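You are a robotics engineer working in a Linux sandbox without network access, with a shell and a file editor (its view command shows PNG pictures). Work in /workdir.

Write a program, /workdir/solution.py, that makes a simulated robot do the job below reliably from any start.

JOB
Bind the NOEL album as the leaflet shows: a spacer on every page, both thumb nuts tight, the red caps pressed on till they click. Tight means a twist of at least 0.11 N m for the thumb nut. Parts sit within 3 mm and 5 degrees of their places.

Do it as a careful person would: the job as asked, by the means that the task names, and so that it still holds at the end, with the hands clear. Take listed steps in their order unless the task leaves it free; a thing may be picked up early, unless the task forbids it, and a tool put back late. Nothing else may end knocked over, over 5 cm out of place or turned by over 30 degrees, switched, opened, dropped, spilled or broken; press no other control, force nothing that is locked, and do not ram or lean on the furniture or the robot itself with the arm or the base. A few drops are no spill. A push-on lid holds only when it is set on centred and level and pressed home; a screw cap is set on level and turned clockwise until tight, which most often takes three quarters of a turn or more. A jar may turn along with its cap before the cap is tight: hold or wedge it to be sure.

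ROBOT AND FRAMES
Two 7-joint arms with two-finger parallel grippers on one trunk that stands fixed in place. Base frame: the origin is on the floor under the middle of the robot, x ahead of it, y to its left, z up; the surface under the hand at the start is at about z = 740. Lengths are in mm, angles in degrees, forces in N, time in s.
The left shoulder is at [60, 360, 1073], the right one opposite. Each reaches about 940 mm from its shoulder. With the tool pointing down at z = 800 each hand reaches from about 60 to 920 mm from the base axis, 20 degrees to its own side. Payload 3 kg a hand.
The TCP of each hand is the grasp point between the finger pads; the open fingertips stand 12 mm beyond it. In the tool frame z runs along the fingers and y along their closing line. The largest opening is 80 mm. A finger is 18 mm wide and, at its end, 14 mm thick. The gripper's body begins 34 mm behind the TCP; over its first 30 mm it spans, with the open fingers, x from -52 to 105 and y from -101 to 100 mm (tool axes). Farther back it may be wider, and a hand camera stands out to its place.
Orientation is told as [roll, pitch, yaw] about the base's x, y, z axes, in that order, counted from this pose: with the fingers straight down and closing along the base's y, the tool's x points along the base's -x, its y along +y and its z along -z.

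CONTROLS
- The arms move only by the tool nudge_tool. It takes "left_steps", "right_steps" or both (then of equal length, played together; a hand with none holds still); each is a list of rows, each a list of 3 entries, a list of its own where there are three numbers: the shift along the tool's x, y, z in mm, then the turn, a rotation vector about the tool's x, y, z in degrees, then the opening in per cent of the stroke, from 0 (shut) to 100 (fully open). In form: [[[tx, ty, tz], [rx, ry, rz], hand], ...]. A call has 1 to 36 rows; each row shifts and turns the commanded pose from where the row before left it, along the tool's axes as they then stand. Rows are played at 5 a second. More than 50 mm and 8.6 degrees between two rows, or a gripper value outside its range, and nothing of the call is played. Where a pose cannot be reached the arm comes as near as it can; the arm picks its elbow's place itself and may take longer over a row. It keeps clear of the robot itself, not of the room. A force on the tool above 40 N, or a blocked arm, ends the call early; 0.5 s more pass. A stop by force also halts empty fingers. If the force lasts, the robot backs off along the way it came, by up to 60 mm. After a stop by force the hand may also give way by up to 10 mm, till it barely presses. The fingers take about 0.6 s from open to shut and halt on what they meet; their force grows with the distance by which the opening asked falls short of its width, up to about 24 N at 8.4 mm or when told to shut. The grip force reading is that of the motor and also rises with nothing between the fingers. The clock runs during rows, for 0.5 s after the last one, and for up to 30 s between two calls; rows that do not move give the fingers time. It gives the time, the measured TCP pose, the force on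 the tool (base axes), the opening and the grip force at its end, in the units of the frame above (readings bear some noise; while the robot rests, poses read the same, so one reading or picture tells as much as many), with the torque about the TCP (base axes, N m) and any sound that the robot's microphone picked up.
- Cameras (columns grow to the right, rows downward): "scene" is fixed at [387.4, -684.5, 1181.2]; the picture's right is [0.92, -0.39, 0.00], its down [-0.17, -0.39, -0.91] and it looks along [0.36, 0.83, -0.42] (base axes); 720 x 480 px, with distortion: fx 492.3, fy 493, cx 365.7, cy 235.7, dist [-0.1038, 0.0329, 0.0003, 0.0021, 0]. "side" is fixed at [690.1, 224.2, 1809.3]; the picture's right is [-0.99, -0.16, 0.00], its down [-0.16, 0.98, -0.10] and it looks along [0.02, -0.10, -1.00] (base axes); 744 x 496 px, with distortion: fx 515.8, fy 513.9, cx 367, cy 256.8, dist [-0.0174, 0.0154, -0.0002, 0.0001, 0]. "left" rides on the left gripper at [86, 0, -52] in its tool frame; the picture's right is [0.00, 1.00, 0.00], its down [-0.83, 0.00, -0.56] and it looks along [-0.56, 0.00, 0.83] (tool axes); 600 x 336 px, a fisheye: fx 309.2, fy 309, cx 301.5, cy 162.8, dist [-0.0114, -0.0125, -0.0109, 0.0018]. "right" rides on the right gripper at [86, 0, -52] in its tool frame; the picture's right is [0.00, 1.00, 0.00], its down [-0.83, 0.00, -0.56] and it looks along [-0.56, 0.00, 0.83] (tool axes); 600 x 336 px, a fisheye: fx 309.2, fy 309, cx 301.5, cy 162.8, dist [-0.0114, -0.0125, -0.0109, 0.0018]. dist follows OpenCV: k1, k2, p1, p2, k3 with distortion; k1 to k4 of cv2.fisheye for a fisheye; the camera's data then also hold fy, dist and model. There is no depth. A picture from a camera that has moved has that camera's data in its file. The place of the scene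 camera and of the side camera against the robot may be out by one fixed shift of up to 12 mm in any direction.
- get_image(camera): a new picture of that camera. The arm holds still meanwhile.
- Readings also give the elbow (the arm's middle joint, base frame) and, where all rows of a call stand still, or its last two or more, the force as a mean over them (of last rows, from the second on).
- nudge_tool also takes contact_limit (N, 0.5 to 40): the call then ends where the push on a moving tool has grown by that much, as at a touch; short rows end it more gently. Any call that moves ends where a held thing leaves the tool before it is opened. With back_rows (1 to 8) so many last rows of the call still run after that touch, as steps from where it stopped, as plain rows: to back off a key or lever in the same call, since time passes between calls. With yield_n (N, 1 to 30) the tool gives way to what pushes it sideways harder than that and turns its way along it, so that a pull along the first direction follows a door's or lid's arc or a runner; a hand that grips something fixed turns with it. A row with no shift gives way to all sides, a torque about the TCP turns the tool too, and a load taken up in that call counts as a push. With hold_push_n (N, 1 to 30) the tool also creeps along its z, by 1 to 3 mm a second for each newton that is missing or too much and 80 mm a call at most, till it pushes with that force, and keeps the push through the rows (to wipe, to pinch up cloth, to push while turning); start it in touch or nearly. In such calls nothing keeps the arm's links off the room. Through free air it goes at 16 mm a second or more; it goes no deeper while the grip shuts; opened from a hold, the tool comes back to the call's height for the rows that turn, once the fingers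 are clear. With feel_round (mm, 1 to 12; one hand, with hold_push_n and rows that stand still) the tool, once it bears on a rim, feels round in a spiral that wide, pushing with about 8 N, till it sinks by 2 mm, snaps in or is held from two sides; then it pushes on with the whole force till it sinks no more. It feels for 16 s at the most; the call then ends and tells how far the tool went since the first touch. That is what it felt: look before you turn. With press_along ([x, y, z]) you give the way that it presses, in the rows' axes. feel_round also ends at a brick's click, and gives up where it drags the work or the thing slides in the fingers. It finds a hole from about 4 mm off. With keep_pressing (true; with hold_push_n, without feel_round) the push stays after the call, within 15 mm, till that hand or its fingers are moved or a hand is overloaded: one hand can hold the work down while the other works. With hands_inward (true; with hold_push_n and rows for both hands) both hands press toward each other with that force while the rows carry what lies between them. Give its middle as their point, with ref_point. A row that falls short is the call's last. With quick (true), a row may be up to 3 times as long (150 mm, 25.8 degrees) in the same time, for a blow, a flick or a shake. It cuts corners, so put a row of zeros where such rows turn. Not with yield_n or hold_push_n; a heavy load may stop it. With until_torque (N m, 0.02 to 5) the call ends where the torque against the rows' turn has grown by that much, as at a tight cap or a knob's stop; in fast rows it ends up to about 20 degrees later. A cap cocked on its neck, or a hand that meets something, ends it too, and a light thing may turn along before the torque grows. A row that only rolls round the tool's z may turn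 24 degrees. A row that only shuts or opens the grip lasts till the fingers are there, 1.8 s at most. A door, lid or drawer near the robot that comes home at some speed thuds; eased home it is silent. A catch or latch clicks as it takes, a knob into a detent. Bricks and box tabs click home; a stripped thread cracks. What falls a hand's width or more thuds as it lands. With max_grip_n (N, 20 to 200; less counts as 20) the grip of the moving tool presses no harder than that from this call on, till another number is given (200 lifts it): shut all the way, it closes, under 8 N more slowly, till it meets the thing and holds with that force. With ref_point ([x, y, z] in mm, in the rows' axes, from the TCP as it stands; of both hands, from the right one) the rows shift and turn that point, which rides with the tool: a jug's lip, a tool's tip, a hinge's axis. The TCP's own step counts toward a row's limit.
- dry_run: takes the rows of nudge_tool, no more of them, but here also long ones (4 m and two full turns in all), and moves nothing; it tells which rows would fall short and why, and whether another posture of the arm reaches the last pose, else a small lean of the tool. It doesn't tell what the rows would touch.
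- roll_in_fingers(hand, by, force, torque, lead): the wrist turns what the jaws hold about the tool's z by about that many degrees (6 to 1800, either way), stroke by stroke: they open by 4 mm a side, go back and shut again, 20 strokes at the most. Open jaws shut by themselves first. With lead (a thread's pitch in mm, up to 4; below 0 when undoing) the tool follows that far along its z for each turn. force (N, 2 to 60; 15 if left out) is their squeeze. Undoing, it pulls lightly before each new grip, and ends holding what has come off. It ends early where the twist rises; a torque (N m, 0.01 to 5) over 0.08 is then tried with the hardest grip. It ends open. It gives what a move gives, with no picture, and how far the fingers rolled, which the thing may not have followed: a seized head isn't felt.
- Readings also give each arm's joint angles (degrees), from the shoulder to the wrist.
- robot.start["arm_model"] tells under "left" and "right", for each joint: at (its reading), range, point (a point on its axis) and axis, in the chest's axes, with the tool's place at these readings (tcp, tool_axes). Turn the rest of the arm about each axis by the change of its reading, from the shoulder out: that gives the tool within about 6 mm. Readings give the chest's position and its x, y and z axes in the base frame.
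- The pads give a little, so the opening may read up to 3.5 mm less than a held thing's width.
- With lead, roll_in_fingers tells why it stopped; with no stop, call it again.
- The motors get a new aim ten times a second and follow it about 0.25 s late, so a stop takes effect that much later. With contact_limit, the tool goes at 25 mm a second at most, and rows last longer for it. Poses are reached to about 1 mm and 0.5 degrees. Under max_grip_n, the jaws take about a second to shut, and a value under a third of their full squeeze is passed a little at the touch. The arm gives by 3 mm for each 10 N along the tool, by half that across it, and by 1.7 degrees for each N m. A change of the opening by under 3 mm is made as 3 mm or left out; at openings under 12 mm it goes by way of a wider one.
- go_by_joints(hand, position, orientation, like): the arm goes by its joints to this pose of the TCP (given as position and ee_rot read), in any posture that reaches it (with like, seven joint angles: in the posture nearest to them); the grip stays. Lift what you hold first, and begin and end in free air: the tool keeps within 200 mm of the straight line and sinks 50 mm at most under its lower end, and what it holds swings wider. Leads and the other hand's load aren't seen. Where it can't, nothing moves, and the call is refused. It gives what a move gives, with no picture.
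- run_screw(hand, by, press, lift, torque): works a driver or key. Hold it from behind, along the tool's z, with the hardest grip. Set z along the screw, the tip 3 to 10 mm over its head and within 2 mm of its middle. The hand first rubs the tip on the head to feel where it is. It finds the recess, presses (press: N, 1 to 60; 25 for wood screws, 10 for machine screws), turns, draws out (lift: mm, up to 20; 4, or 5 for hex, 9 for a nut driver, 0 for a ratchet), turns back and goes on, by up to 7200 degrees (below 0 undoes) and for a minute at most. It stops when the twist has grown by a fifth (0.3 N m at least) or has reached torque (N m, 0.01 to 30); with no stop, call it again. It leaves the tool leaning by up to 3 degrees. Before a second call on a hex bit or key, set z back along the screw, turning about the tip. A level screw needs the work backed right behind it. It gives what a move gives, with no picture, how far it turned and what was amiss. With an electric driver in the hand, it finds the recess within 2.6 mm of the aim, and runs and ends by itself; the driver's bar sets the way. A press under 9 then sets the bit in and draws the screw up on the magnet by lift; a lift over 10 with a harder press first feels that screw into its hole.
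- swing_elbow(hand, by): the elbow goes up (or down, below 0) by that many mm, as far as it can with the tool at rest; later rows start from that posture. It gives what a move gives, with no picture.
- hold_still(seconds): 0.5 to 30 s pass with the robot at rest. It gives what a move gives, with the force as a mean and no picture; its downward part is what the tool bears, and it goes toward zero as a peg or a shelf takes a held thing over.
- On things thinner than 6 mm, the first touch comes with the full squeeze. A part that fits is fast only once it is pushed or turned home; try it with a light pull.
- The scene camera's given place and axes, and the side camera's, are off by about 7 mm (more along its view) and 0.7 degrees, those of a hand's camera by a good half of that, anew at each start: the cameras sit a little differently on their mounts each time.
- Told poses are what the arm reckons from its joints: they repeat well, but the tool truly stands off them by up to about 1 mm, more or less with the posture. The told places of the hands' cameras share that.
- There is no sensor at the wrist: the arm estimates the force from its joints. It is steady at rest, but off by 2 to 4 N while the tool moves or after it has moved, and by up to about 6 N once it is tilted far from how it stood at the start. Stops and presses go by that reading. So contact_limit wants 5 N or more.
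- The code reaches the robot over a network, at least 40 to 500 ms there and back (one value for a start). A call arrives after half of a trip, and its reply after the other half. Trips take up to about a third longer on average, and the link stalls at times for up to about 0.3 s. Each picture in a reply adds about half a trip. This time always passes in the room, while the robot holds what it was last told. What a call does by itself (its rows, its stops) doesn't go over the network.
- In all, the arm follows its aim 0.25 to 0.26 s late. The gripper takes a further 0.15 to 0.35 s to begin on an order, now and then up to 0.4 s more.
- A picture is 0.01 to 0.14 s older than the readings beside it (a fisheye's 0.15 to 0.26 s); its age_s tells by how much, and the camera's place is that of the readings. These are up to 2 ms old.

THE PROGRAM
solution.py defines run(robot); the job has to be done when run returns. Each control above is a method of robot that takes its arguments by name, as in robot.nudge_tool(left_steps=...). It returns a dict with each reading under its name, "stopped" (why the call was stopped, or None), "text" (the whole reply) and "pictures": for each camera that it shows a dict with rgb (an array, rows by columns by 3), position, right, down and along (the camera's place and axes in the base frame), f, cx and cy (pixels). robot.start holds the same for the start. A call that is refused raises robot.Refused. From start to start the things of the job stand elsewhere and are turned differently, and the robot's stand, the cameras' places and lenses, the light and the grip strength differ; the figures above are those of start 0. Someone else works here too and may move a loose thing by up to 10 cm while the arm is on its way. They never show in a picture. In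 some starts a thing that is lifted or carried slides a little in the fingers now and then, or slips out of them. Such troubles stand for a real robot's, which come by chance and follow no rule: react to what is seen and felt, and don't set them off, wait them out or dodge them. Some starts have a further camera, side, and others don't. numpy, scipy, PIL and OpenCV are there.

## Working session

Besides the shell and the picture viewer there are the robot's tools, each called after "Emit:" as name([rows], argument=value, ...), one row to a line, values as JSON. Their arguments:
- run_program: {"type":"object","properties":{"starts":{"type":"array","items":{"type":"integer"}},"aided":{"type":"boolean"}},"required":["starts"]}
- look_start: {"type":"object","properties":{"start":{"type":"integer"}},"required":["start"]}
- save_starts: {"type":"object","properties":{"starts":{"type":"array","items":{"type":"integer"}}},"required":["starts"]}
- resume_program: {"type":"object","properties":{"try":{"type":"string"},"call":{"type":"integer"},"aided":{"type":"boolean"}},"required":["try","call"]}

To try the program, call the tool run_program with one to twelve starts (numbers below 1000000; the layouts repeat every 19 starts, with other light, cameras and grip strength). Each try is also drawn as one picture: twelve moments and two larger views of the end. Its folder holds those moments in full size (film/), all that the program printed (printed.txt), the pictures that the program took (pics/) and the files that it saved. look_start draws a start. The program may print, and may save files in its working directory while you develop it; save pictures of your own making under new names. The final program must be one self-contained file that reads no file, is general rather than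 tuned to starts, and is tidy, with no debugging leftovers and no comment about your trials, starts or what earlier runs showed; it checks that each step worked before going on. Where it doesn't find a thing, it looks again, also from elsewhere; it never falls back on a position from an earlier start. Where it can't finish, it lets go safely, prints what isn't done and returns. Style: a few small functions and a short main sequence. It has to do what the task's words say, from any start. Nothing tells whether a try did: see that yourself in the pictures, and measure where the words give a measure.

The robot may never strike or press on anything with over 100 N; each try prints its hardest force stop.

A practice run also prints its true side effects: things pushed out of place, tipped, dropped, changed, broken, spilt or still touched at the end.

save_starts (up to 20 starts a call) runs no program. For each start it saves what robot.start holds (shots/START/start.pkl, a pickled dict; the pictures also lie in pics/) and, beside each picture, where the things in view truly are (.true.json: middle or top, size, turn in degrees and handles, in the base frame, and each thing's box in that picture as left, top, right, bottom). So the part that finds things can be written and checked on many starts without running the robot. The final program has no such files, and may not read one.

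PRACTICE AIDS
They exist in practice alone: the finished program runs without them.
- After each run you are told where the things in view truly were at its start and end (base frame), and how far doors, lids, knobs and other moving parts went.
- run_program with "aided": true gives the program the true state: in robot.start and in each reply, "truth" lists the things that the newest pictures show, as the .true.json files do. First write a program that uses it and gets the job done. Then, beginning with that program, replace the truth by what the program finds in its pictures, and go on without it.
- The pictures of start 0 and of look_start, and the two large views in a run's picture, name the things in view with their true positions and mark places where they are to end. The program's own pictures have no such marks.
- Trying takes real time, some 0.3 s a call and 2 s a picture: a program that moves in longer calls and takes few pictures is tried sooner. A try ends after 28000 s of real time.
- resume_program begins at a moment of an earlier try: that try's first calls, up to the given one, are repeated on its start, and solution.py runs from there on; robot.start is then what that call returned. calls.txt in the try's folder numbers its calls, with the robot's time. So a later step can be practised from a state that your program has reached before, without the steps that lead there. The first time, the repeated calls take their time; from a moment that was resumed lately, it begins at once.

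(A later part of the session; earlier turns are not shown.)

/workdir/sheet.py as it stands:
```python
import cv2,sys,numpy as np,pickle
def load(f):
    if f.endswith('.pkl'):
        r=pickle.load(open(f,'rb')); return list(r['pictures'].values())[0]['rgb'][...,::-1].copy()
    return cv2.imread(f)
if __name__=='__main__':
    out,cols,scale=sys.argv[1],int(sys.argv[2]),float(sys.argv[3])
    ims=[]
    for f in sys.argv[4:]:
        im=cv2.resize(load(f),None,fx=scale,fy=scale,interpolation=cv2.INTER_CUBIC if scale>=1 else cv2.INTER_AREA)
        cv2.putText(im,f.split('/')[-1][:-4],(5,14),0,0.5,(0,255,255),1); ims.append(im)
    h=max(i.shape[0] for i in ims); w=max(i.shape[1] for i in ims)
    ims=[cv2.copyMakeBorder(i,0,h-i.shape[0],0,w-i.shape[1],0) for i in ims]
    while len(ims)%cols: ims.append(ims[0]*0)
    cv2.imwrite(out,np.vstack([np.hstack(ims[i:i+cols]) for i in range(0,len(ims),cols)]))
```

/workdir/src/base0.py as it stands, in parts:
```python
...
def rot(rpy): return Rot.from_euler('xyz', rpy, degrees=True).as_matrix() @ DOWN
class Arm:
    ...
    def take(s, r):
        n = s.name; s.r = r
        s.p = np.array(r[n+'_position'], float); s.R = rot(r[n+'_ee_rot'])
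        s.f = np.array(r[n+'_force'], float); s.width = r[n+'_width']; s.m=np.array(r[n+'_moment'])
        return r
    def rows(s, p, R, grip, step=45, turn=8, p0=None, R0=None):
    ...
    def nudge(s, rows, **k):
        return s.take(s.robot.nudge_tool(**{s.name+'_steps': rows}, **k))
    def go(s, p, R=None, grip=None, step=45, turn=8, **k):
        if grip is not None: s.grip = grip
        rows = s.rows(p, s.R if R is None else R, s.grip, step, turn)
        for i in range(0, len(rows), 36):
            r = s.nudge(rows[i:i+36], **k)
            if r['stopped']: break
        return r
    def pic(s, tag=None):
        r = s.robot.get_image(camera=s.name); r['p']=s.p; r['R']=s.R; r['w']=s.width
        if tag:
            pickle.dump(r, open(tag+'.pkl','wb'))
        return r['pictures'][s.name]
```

View /workdir/v/a.png

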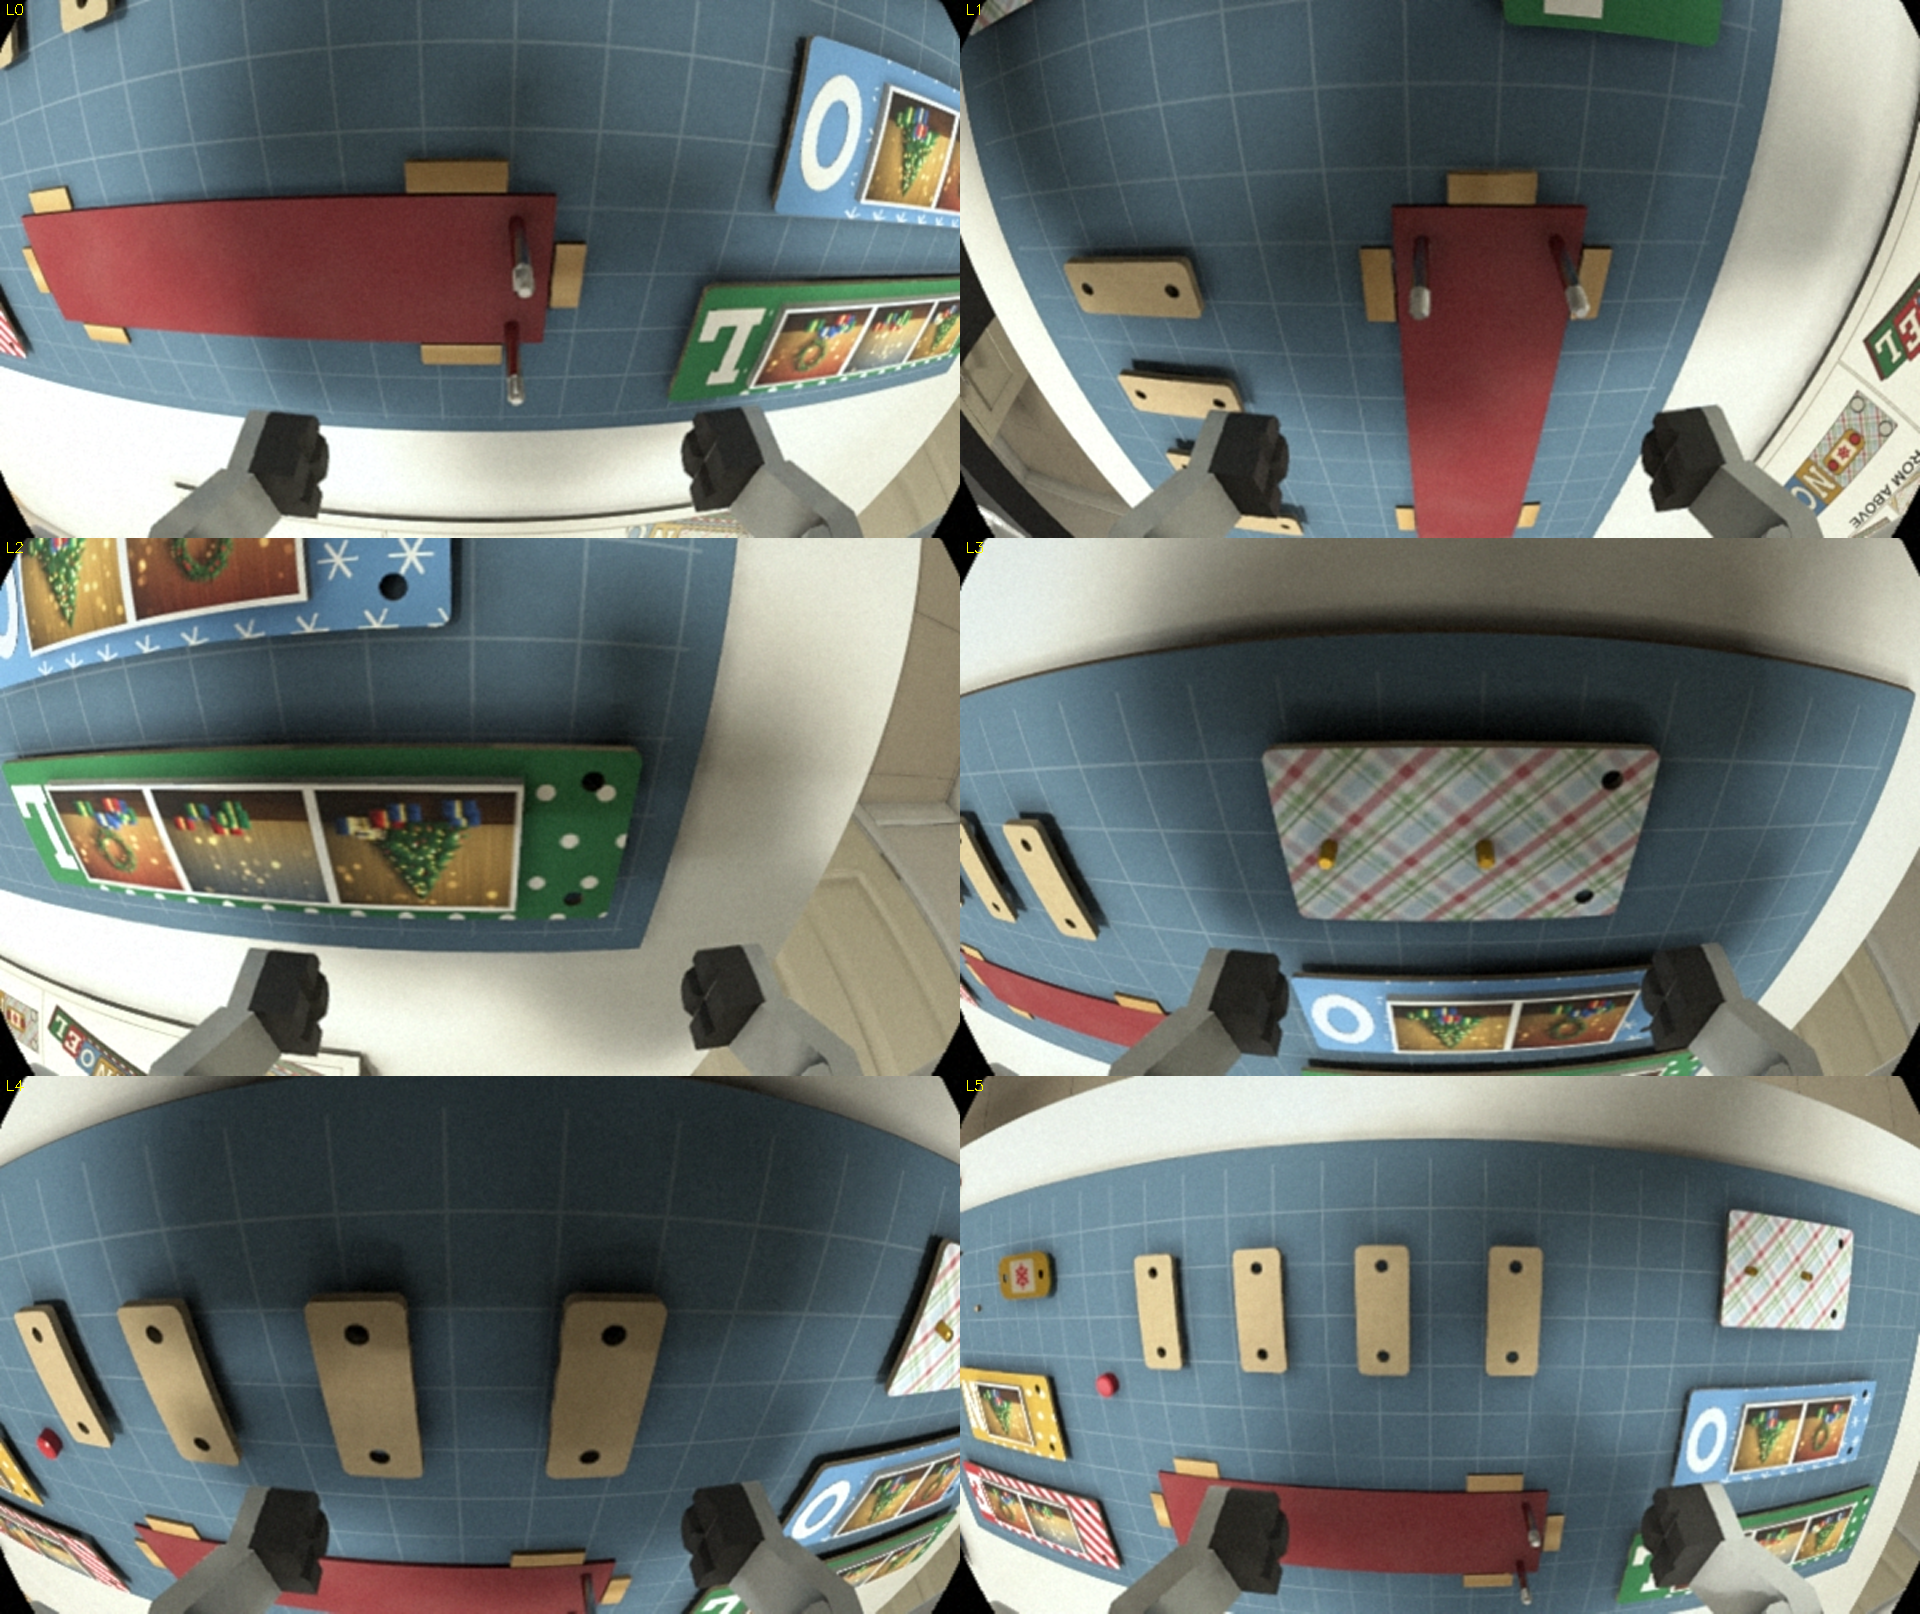

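View /workdir/v/b.png

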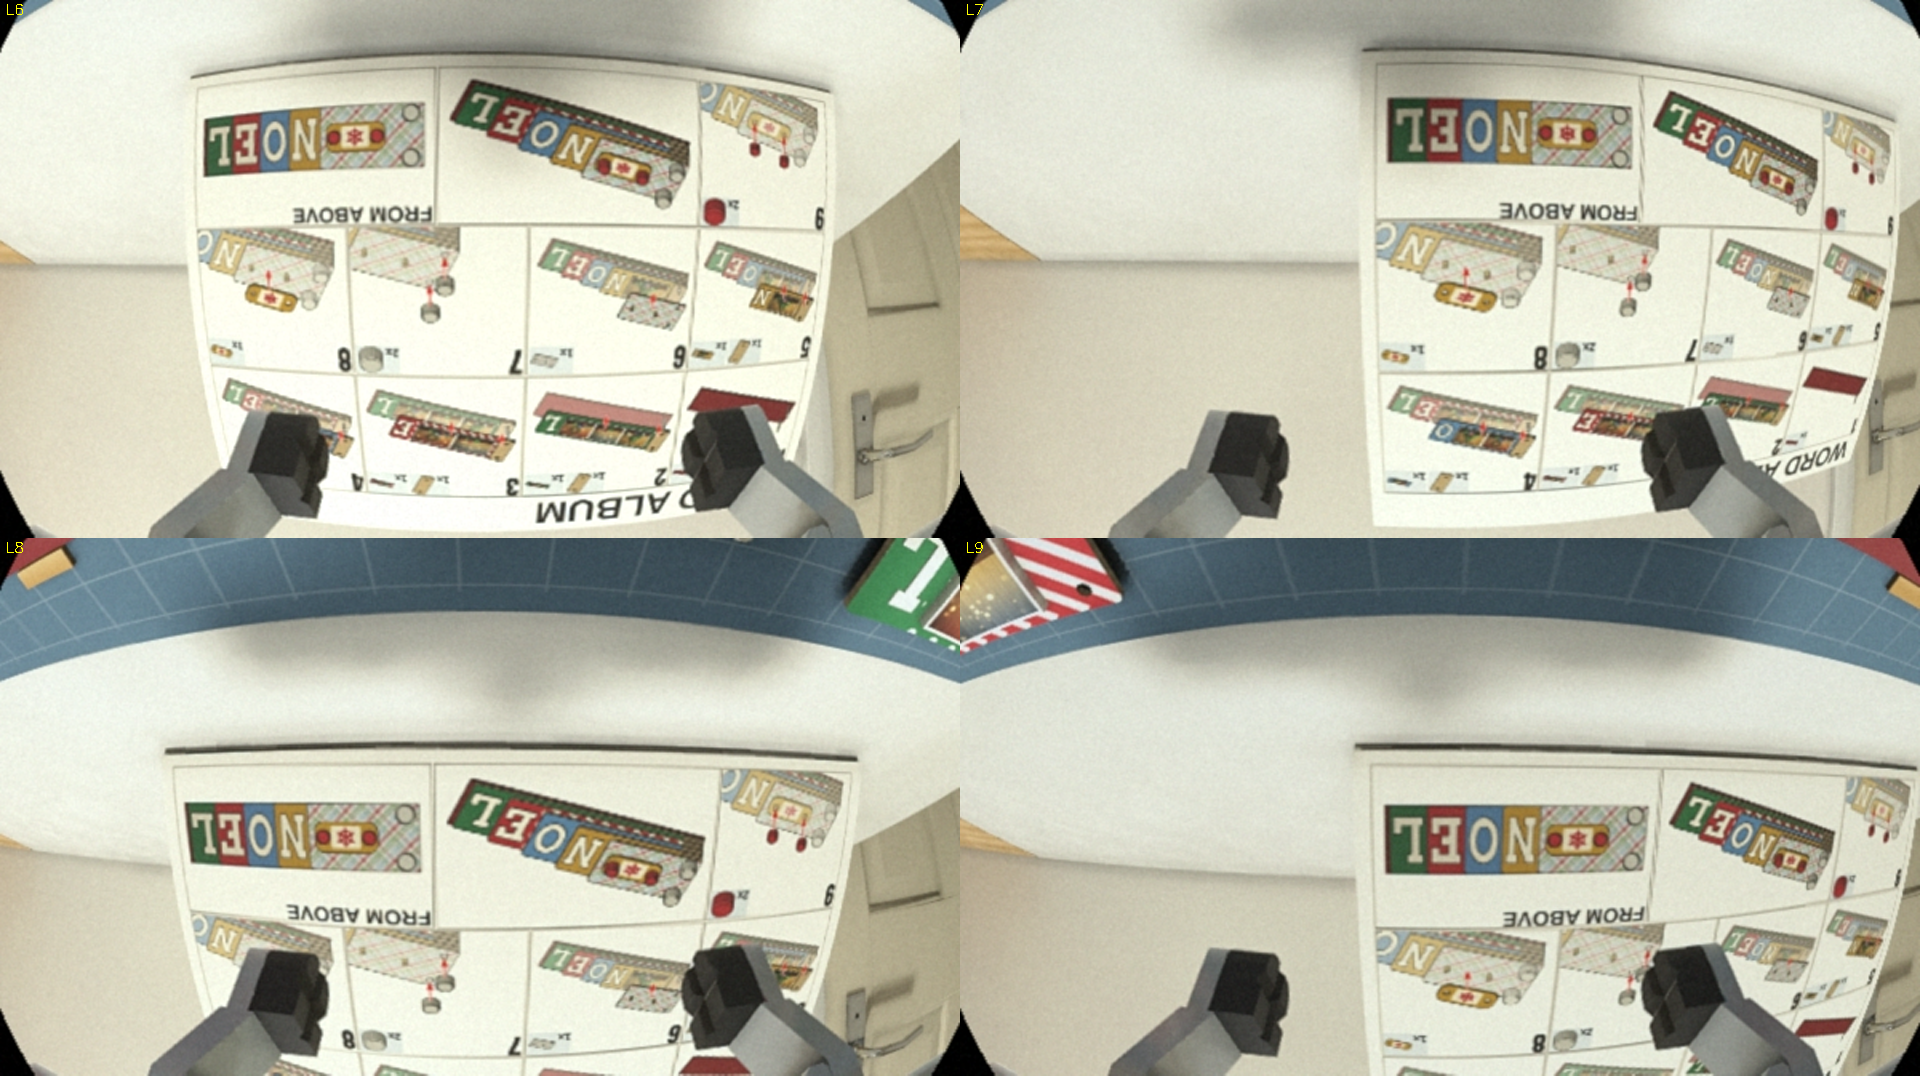

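View /workdir/v/c.png

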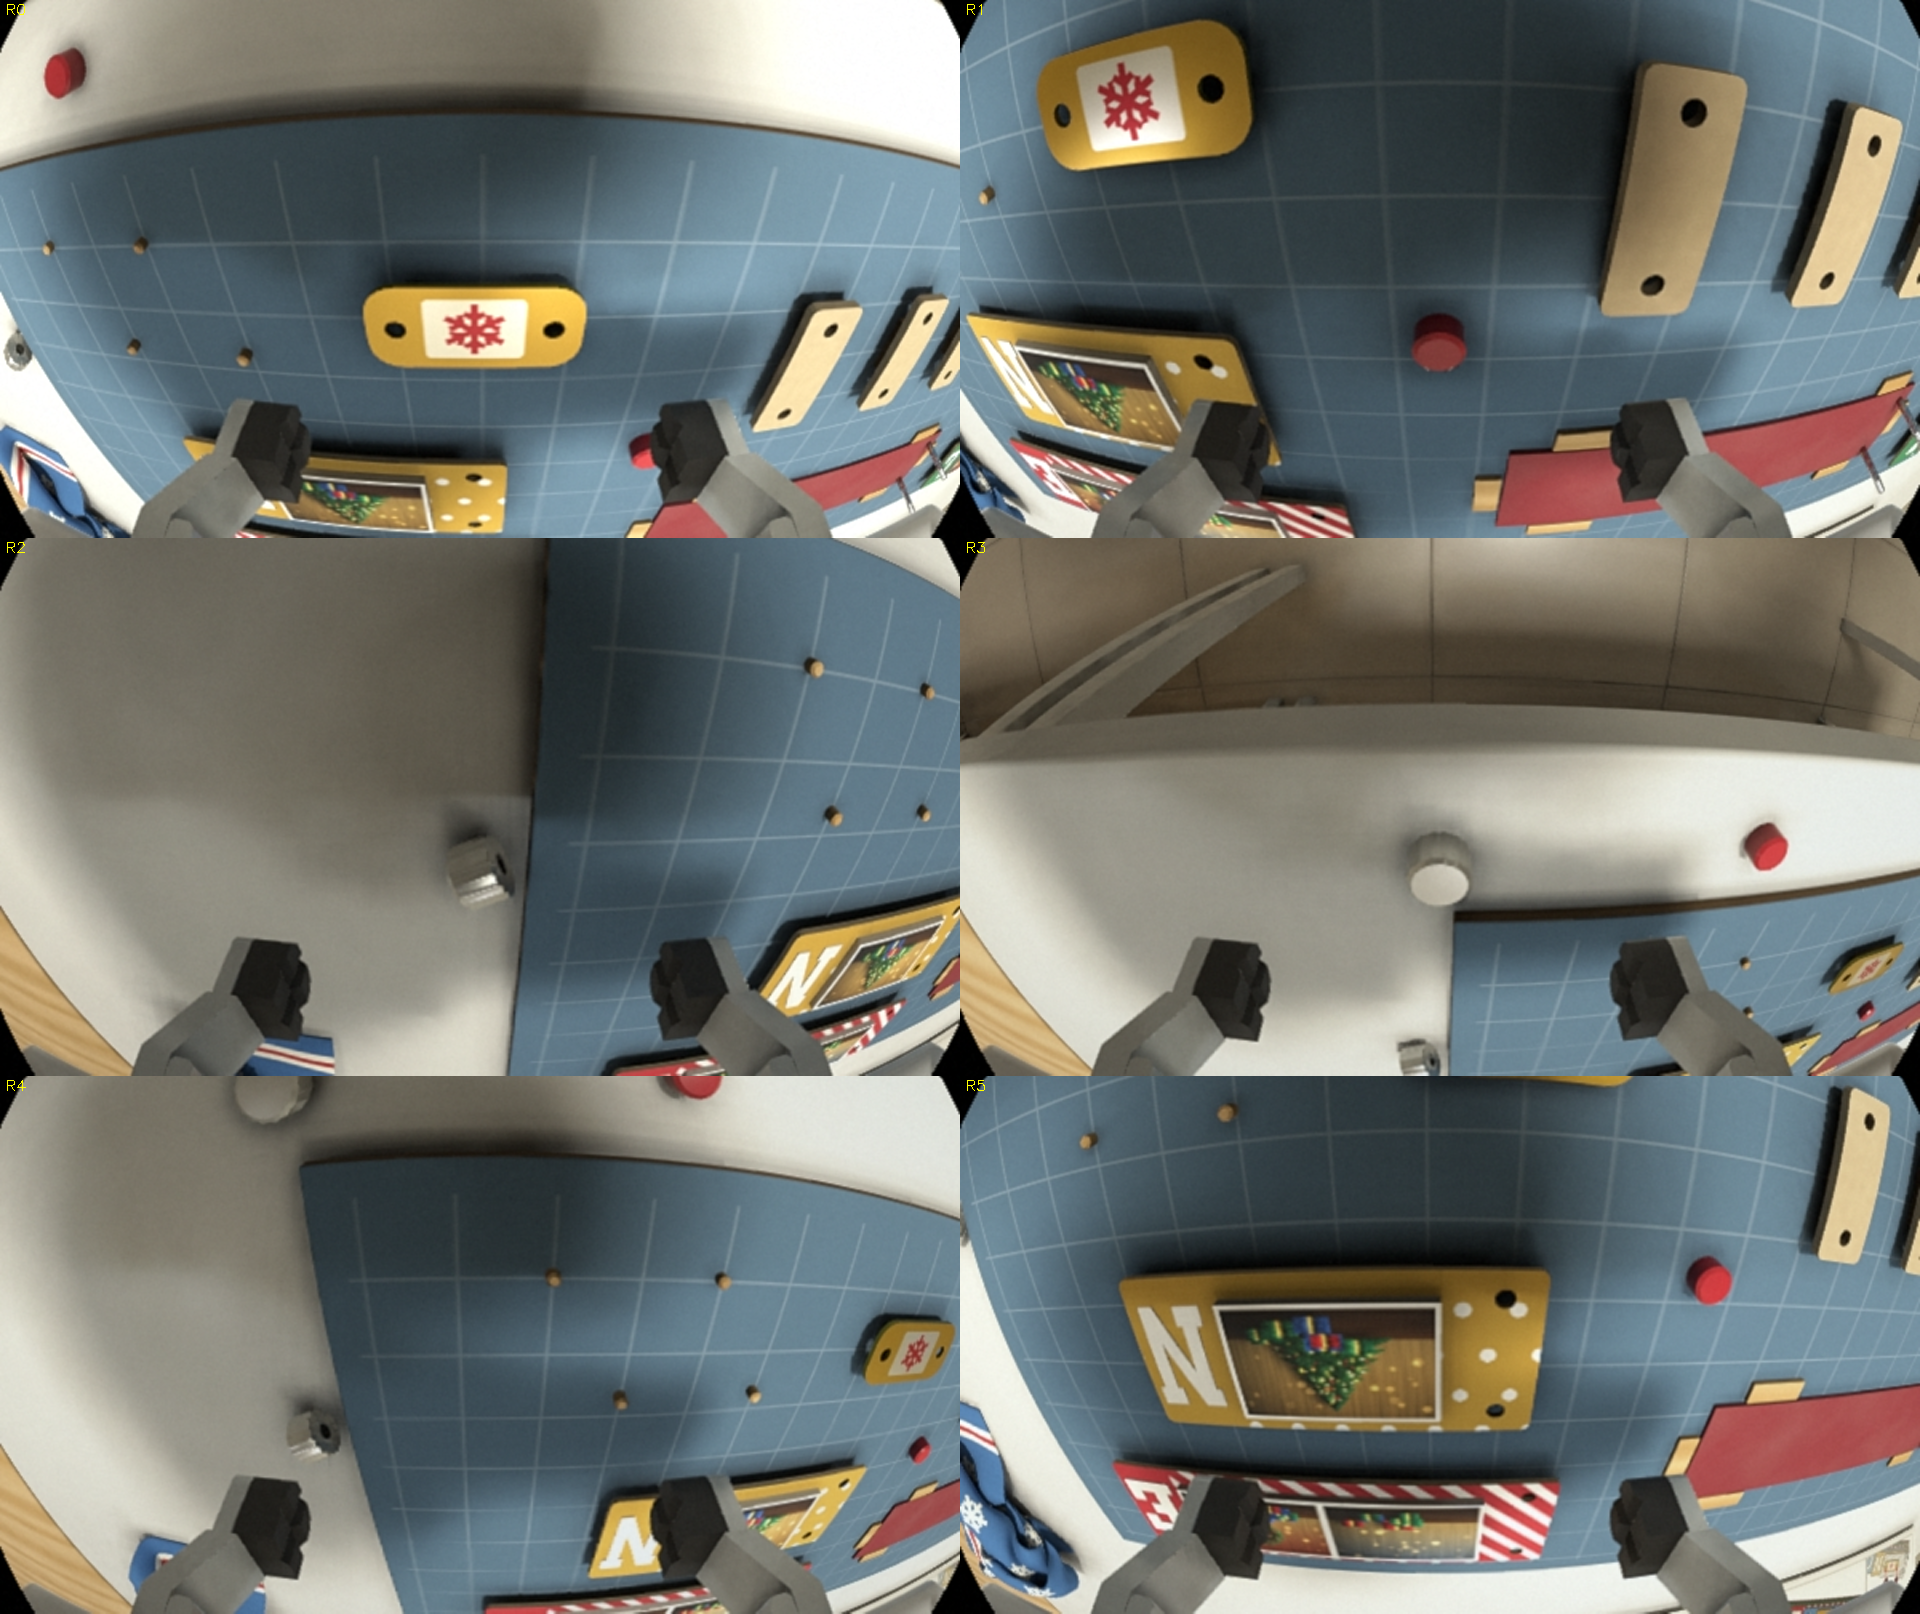

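```bash
cd /workdir/runs/003_start0; python3 - <<'E'
import sys; sys.path.insert(0,'/workdir')
from sheet import *
def crop(f,x,y,w,h,s=5): return cv2.resize(load(f)[y:y+h,x:x+w],None,fx=s,fy=s,interpolation=cv2.INTER_CUBIC)
g=lambda im:(255*(im/255.)**0.5).astype(np.uint8)
a=np.hstack([g(crop('L7.pkl',120,240,110,96)),crop('L1.pkl',260,115,140,96),crop('R2.pkl',265,160,70,96)])
b=np.hstack([crop('L3.pkl',210,130,220,80),crop('R3.pkl',250,165,100,80)])
cv2.imwrite('/workdir/v/a.png',np.vstack([a,b]))
E
```

```text
(no output)
```

View /workdir/v/a.png

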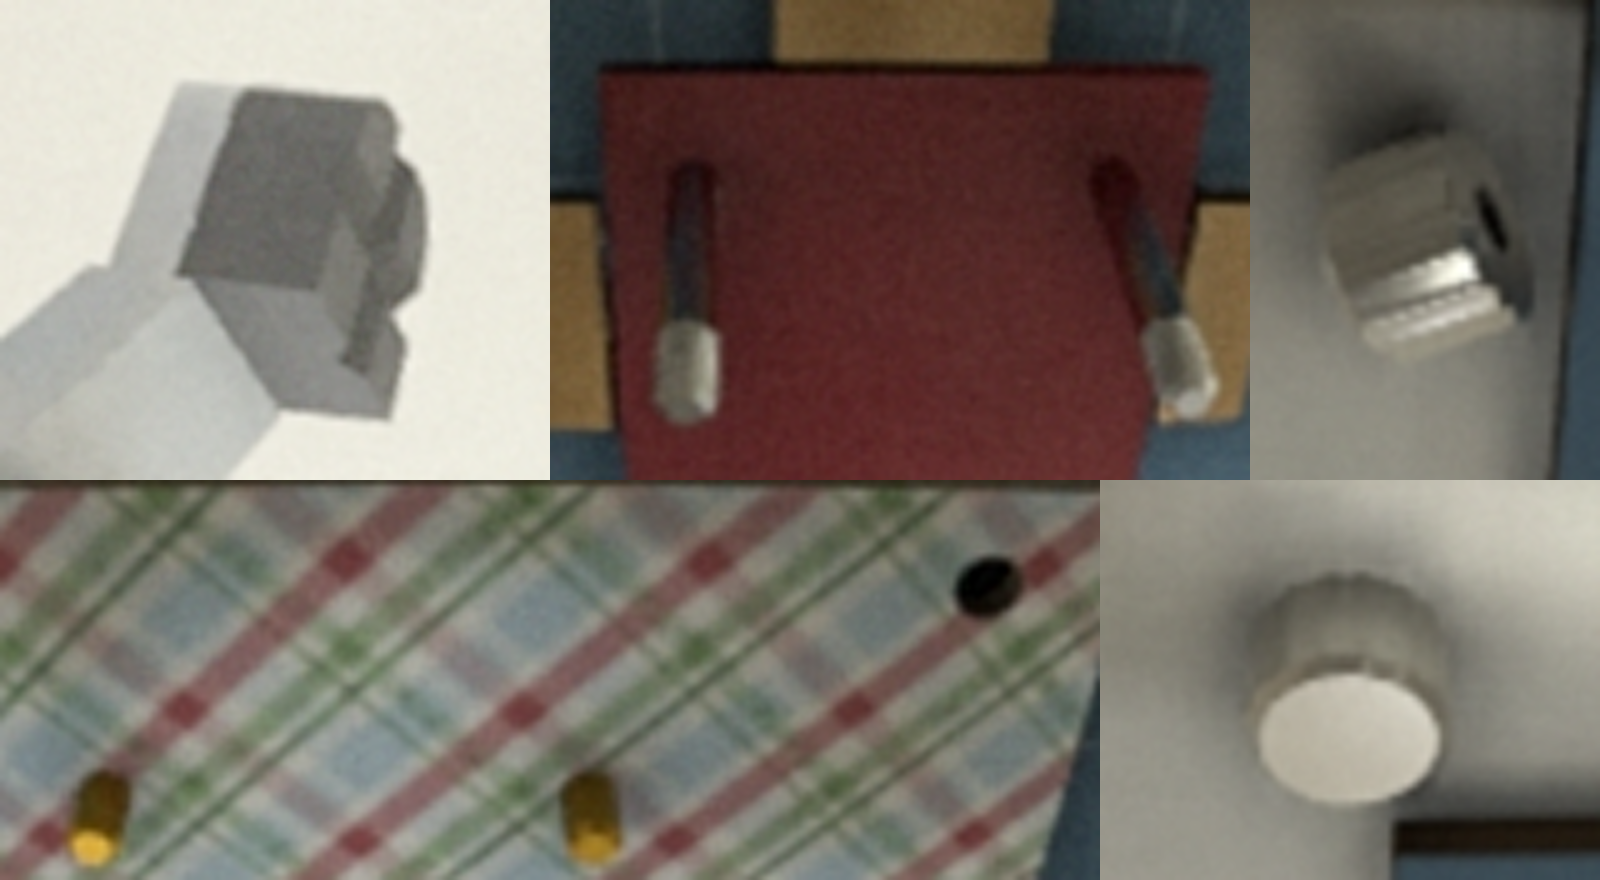

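```bash
cd /workdir; cat > src/e2.py <<'E'
def run(robot):
    L, R = Arm(robot,'left'), Arm(robot,'right')
    def show(A,t=''):
        r=A.r; print(t,A.p,r[A.name+'_ee_rot'],A.f,A.m,A.width,r[A.name+'_grasp_force'],r['stopped'],r[A.name+'_joint angles'][3], r['time'])
    R.go([550,-400,950], rot([0,0,0]))
    for i,(p,o) in enumerate([([700,200,850],[0,0,0]),([700,200,830],[0,0,45]),([700,200,830],[0,0,90]),([700,200,830],[0,0,-45]),([700,200,830],[0,0,-90]),([700,200,830],[0,0,-135]),([700,200,830],[0,0,-180]),
         ([700,200,830],[0,25,-180]),([700,200,830],[0,25,-90]),([700,200,830],[0,25,0]),([700,200,830],[20,0,0]),([700,200,830],[-20,0,0]),([700,200,830],[0,-20,0])]):
        if i==3: L.go(p,rot([0,0,0]))
        L.go(p, rot(o)); L.pic(f'C{i}')
    # posts from several sides
    for i,(p,o) in enumerate([([810,225,815],[0,0,-90]),([810,195,815],[0,0,-90]),([810,160,815],[0,0,-90]),([810,239,815],[0,0,-180]),([810,239,815],[0,0,-90]),([810,239,815],[0,0,0])]):
        L.go(p, rot(o)); L.pic(f'P{i}'); show(L,'P')
    # commanded vs measured
    L.go([730,280,800], rot([0,0,-90])); show(L,'a')
    for k in range(3):
        L.nudge([[[0,0,0],[0,0,0],100]]); show(L,'zero')
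    for k in range(3):
        L.go([730,280,800], rot([0,0,-90])); show(L,'again')
    L.nudge([[[0.3,0,0],[0,0,0],100]]); show(L,'0.3')
    L.nudge([[[0.3,0,0],[0,0,0],100]]); show(L,'0.3')
    L.go([690,285,770], rot([0,0,-90]),grip=0); show(L,'b'); L.pic('closed')
    L.go([690,285,750], step=2, contact_limit=5); show(L,'touch'); print(L.r['text'])
    r=robot.hold_still(seconds=0.5); L.take(r); show(L,'hold')
    L.go([690,285,800],grip=100)
    # reach
    for x in (830,845,855,860,865,870):
        L.go([x,340,800], rot([0,0,-90])); show(L,'reach %d'%x)
    print(L.r['text'][-400:])
    print(robot.dry_run(left_steps=L.rows([880,340,800],L.R,100))['text'])
    # lift spacer and pages
    L.go([680,225,800], rot([0,0,-90])); L.go([680,225,800], rot([0,0,-90])); L.go([680,225,762],step=10); show(L,'at spacer'); L.pic('S0')
    L.go(L.p,grip=0); show(L,'grip'); L.pic('S1')
    L.go([680,225,800],step=10); show(L,'lift');L.pic('S2')
    L.go([680,180,800],step=10); L.pic('S3')
    L.go([680,225,800]); L.go([680,225,762.5],step=10); L.go(L.p,grip=100); L.go([680,225,810])
    L.go([840,480,810]); L.go([840,480,810]); L.go([840,480,761.5],step=10); show(L,'at L'); L.pic('G0')
    L.go(L.p,grip=0); show(L,'grip'); L.pic('G1')
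    L.go([840,480,800],step=10); show(L,'lift');L.pic('G2')
    L.take(robot.hold_still(seconds=10)); L.pic('G3')
    L.go([760,400,840],step=20); L.pic('G4')
    print([t for t in L.r['truth'] if t['size'][0]>220 and 'page' in t['name']])
    robot.get_image(camera='scene')
    L.go([840,480,800],step=20);  L.go([840,480,762],step=10); L.go(L.p,grip=100); L.go([840,480,810])
E
cat src/base0.py src/e2.py > solution.py
```

```text
(no output)
```

Emit:
run_program(starts=[0], aided=true)

```text
start 0: the program ran to its end; ended at 137 s after 92 calls; force stops 0; side effects: none; picture: runs/004_start0/film.png
truly, at the start (base frame, mm): album page middle [840.0, 420.0, 756.0], turned -90.0 degrees; spacer strip middle [680.0, 225.0, 755.0], turned -90.0 degrees; album page middle [840.0, -140.0, 756.0], turned -90.0 degrees; spacer strip middle [680.0, 165.0, 755.0], turned -90.0 degrees; album page middle [750.0, 405.0, 756.0], turned -90.0 degrees; spacer strip middle [680.0, 105.0, 755.0], turned -90.0 degrees; album page middle [750.0, -125.0, 756.0], turned -90.0 degrees; spacer strip middle [680.0, 45.0, 755.0], turned -90.0 degrees; plaid front cover middle [655.0, 385.0, 758.0], turned -90.0 degrees; label plate middle [655.0, -70.0, 754.0], turned -90.0 degrees; thumb nut middle [692.0, -298.0, 748.0], turned 28.0 degrees; brad cap middle [575.0, -187.0, 744.0], turned 163.0 degrees; thumb nut middle [579.0, -289.0, 746.0], turned -10.0 degrees; brad cap middle [724.0, -5.0, 750.0], turned -113.0 degrees; project board middle [750.0, 135.0, 746.0], turned -90.0 degrees; album back cover middle [810.0, 135.0, 765.0], turned -90.0 degrees
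truly, at the end (base frame, mm): album page middle [840.0, 419.0, 756.0], turned -91.0 degrees; spacer strip middle [681.0, 225.0, 755.0], turned -90.0 degrees; album page middle [840.0, -140.0, 756.0], turned -90.0 degrees; spacer strip middle [680.0, 165.0, 755.0], turned -90.0 degrees; album page middle [750.0, 405.0, 756.0], turned -90.0 degrees; spacer strip middle [680.0, 105.0, 755.0], turned -90.0 degrees; album page middle [750.0, -125.0, 756.0], turned -90.0 degrees; spacer strip middle [680.0, 45.0, 755.0], turned -90.0 degrees; plaid front cover middle [655.0, 385.0, 758.0], turned -90.0 degrees; label plate middle [655.0, -70.0, 754.0], turned -90.0 degrees; thumb nut middle [692.0, -298.0, 748.0], turned 28.0 degrees; brad cap middle [575.0, -187.0, 744.0], turned 163.0 degrees; thumb nut middle [579.0, -289.0, 746.0], turned -10.0 degrees; brad cap middle [724.0, -5.0, 750.0], turned -113.0 degrees; album back cover middle [810.0, 135.0, 765.0], turned -90.0 degrees; leaflet middle [1095.0, 219.0, 873.0], turned -90.0 degrees
-367.0, 1388.0]
left joints allow a turn about the tool's z of: [160.0, -230.0]
chest position: [-0.1, 0.1, 1073.1]
chest axes: [[1.0, 0.0, 0.0], [0.0, 1.0, 0.0], [0.0, 0.0, 1.0]]
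stopped in row 9 (left hand): the force on the tool changed by as much as was asked; the commanded pose now lies on the row's line, as far along as the tool got
hold [689.8 285.3 757.4] [0.0, -0.3, -90.3] [0.9 1.2 0.7] [0.07 0.3  0.27] 0.0 16.4 None 104.7 76.7
reach 830 [829.9 340.3 799.2] [0.0, -0.1, -89.9] [ 0.   2.2 -1.1] [-0.14 -0.03  0.03] 79.8 0.0 None 61.5 80.1
reach 845 [844.6 340.4 800. ] [0.0, -0.2, -89.9] [ 0.1  1.2 -1.5] [-0.16 -0.02  0.04] 79.8 0.0 None 52.9 81.1
reach 855 [855.5 340.  800.2] [0.0, -0.2, -89.9] [ 1.   1.4 -0.5] [-0.11 -0.09  0.24] 79.8 0.0 None 43.7 82.1
reach 860 [859.8 340.4 800.3] [0.2, 0.4, -89.9] [ 0.5  0.5 -0.6] [ 0.06 -0.01  0.14] 79.8 0.1 None 39.9 83.2
reach 865 [863.4 339.4 799.9] [-0.1, -0.1, -90.4] [ 1.3  2.4 -0.2] [-0.09 -0.06  0.1 ] 79.8 0.1 None 25.0 84.6
reach 870 [863.2 339.4 799.5] [-0.2, 0.0, -90.3] [ 1.7  1.8 -0.6] [ 0.05 -0.01  0.17] 79.8 0.0 None 25.2 85.6
8]
right_ee_rot: [0.0, 0.0, 0.0]
right_force: [0.5, -0.9, 0.6]
right_moment: [-0.01, -0.21, 0.01]
right_width: 80.0
right_grasp_force: 0.1
right_joint angles: [0.5, 0.6, -5.2, 137.6, 0.1, 41.8, -4.7]
right_elbow: [144.9, -367.0, 1388.0]
left joints allow a turn about the tool's z of: [120.0, -210.0]
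chest position: [-0.1, 0.1, 1073.1]
chest axes: [[1.0, 0.0, 0.0], [0.0, 1.0, 0.0], [0.0, 0.0, 1.0]]
left hand would fall short: row 1 (row 1: the arm is stretched; short by 17.0 mm and 0.0 degrees; no clear posture reaches the last pose from here; it does with the tool turned by [0.0, -30.0, 0.0] degrees about the base axes)
at spacer [680.8 225.2 762.1] [0.0, 0.0, -89.8] [ 1.  -0.8  0.8] [0.12 0.09 0.11] 79.8 0.1 None 104.9 91.2
grip [679.9 224.8 762.2] [0.1, 0.0, -89.8] [ 1.2 -0.4  1.1] [0.08 0.15 0.12] 59.5 24.1 None 105.2 93.8
lift [680.6 225.  799. ] [0.0, 0.0, -89.8] [ 2.5 -0.4 -1.4] [0.37 0.08 0.05] 59.5 24.3 None 106.6 96.1
at L [840.7 480.5 761.7] [0.1, 0.0, -89.8] [-0.3  3.1 -1.8] [-0.18 -0.17  0.24] 80.0 0.1 None 45.5 110.4
grip [840.7 480.5 761.9] [0.0, 0.0, -89.8] [-0.4  3.4 -1.4] [-0.17 -0.1   0.23] 59.0 23.8 None 45.5 113.1
lift [840.  479.9 799.1] [0.0, 0.1, -89.8] [ 0.5  1.7 -1.1] [-0.1   0.02 -0.01] 59.0 23.8 None 50.2 115.4
[{'name': 'album page', 'centre': [760.0, 339.0, 835.0], 'size': [228.0, 60.0, 6.0], 'yaw': -91.0, 'tilt': 0, 'foot_top_z': [831.0, 838.0]}]
```

```bash
cd /workdir/runs/004_start0; head -32 printed.txt; python3 ../../sheet.py ../../v/a.png 3 1.1 P0.pkl P1.pkl P2.pkl P3.pkl closed.pkl S0.pkl S1.pkl S2.pkl S3.pkl G1.pkl G3.pkl G4.pkl
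```

```text
P [810.2 225.2 814.9] [0.0, 0.1, -90.4] [ 0.8 -1.   0.6] [0.21 0.03 0.16] 80.0 0.0 None 66.3 42.9
P [810.9 194.5 815.4] [0.0, -0.4, -90.0] [ 1.2  2.  -0.4] [-0.19  0.2   0.04] 80.0 0.1 None 63.2 44.6
P [809.3 160.  814.6] [0.2, 0.2, -89.9] [ 1.2  1.8 -0.7] [-0.07  0.14  0.33] 80.0 0.1 None 59.8 46.4
P [810.5 240.  815. ] [0.1, -0.1, 179.8] [ 1.7  0.3 -2.7] [0.18 0.17 0.11] 80.0 0.1 None 66.2 50.3
P [809.4 238.1 814.8] [0.0, -0.2, -89.5] [ 2.   1.  -0.4] [0.05 0.2  0.03] 80.0 0.1 None 67.6 54.1
P [810.8 239.5 815.6] [0.2, 0.1, 0.1] [ 0.4 -0.3  0.2] [0.2  0.03 0.06] 80.0 0.0 None 67.5 57.8
a [730.5 280.4 799.5] [0.2, 0.1, -90.6] [3.1 0.7 1.6] [-0.1   0.25  0.08] 80.0 0.0 None 96.0 61.5
zero [729.8 279.9 799.7] [0.2, 0.1, -90.4] [3.7 0.1 2. ] [0.09 0.37 0.03] 80.0 0.1 None 96.1 62.7
zero [729.8 279.9 799.7] [0.2, 0.1, -90.4] [3.7 0.  1.9] [0.1  0.37 0.02] 80.0 0.0 None 96.1 63.7
zero [729.8 279.9 799.7] [0.2, 0.1, -90.4] [3.6 0.1 2. ] [0.08 0.36 0.02] 80.0 0.0 None 96.1 64.8
again [730.3 280.8 800. ] [0.0, -0.3, -89.9] [ 1.5 -0.3  0.9] [0.17 0.05 0.16] 80.0 0.0 None 95.9 65.9
again [730.  279.4 799.9] [-0.3, 0.3, -89.9] [1.8 1.2 1.8] [-0.07  0.13  0.15] 80.0 0.0 None 95.6 67.0
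again [729.8 279.7 800. ] [0.2, 0.1, -89.9] [1.9 1.3 2. ] [-0.08  0.14  0.08] 80.0 0.0 None 96.1 68.0
0.3 [730.3 280.8 799.9] [0.2, 0.1, -89.9] [0.9 0.7 1.4] [0.11 0.04 0.1 ] 80.0 0.1 None 96.0 69.1
0.3 [730.2 280.7 799.9] [0.2, 0.1, -89.9] [0.7 0.8 1.4] [0.07 0.03 0.09] 80.0 0.1 None 96.1 70.2
b [689.7 285.  769.8] [0.0, -0.3, -90.3] [2.1 1.  0.8] [-0.01  0.18  0.23] 0.0 15.8 None 105.3 72.0
touch [689.7 285.1 757.4] [0.0, -0.3, -90.3] [0.9 1.1 0.7] [0.07 0.28 0.25] 0.0 15.9 stopped in row 9 (left hand): the force on the tool changed by as much as was asked; the commanded pose now lies on the row's line, as far along as the tool got 104.7 75.3
time: 75.3
left_position: [689.7, 285.1, 757.4]
left_ee_rot: [0.0, -0.3, -90.3]
left_force: [0.9, 1.1, 0.7]
left_moment: [0.07, 0.28, 0.25]
left_width: 0.0
left_grasp_force: 15.9
left_joint angles: [-13.3, 45.6, 20.3, 104.7, -25.5, 34.3, -67.5]
left_elbow: [339.1, 396.1, 1239.0]
right_position: [549.6, -400.0, 949.8]
right_ee_rot: [0.0, 0.0, 0.0]
right_force: [1.1, 0.1, 1.0]
right_moment: [-0.15, -0.09, 0.12]
right_width: 80.0
right_grasp_force: 0.0
```

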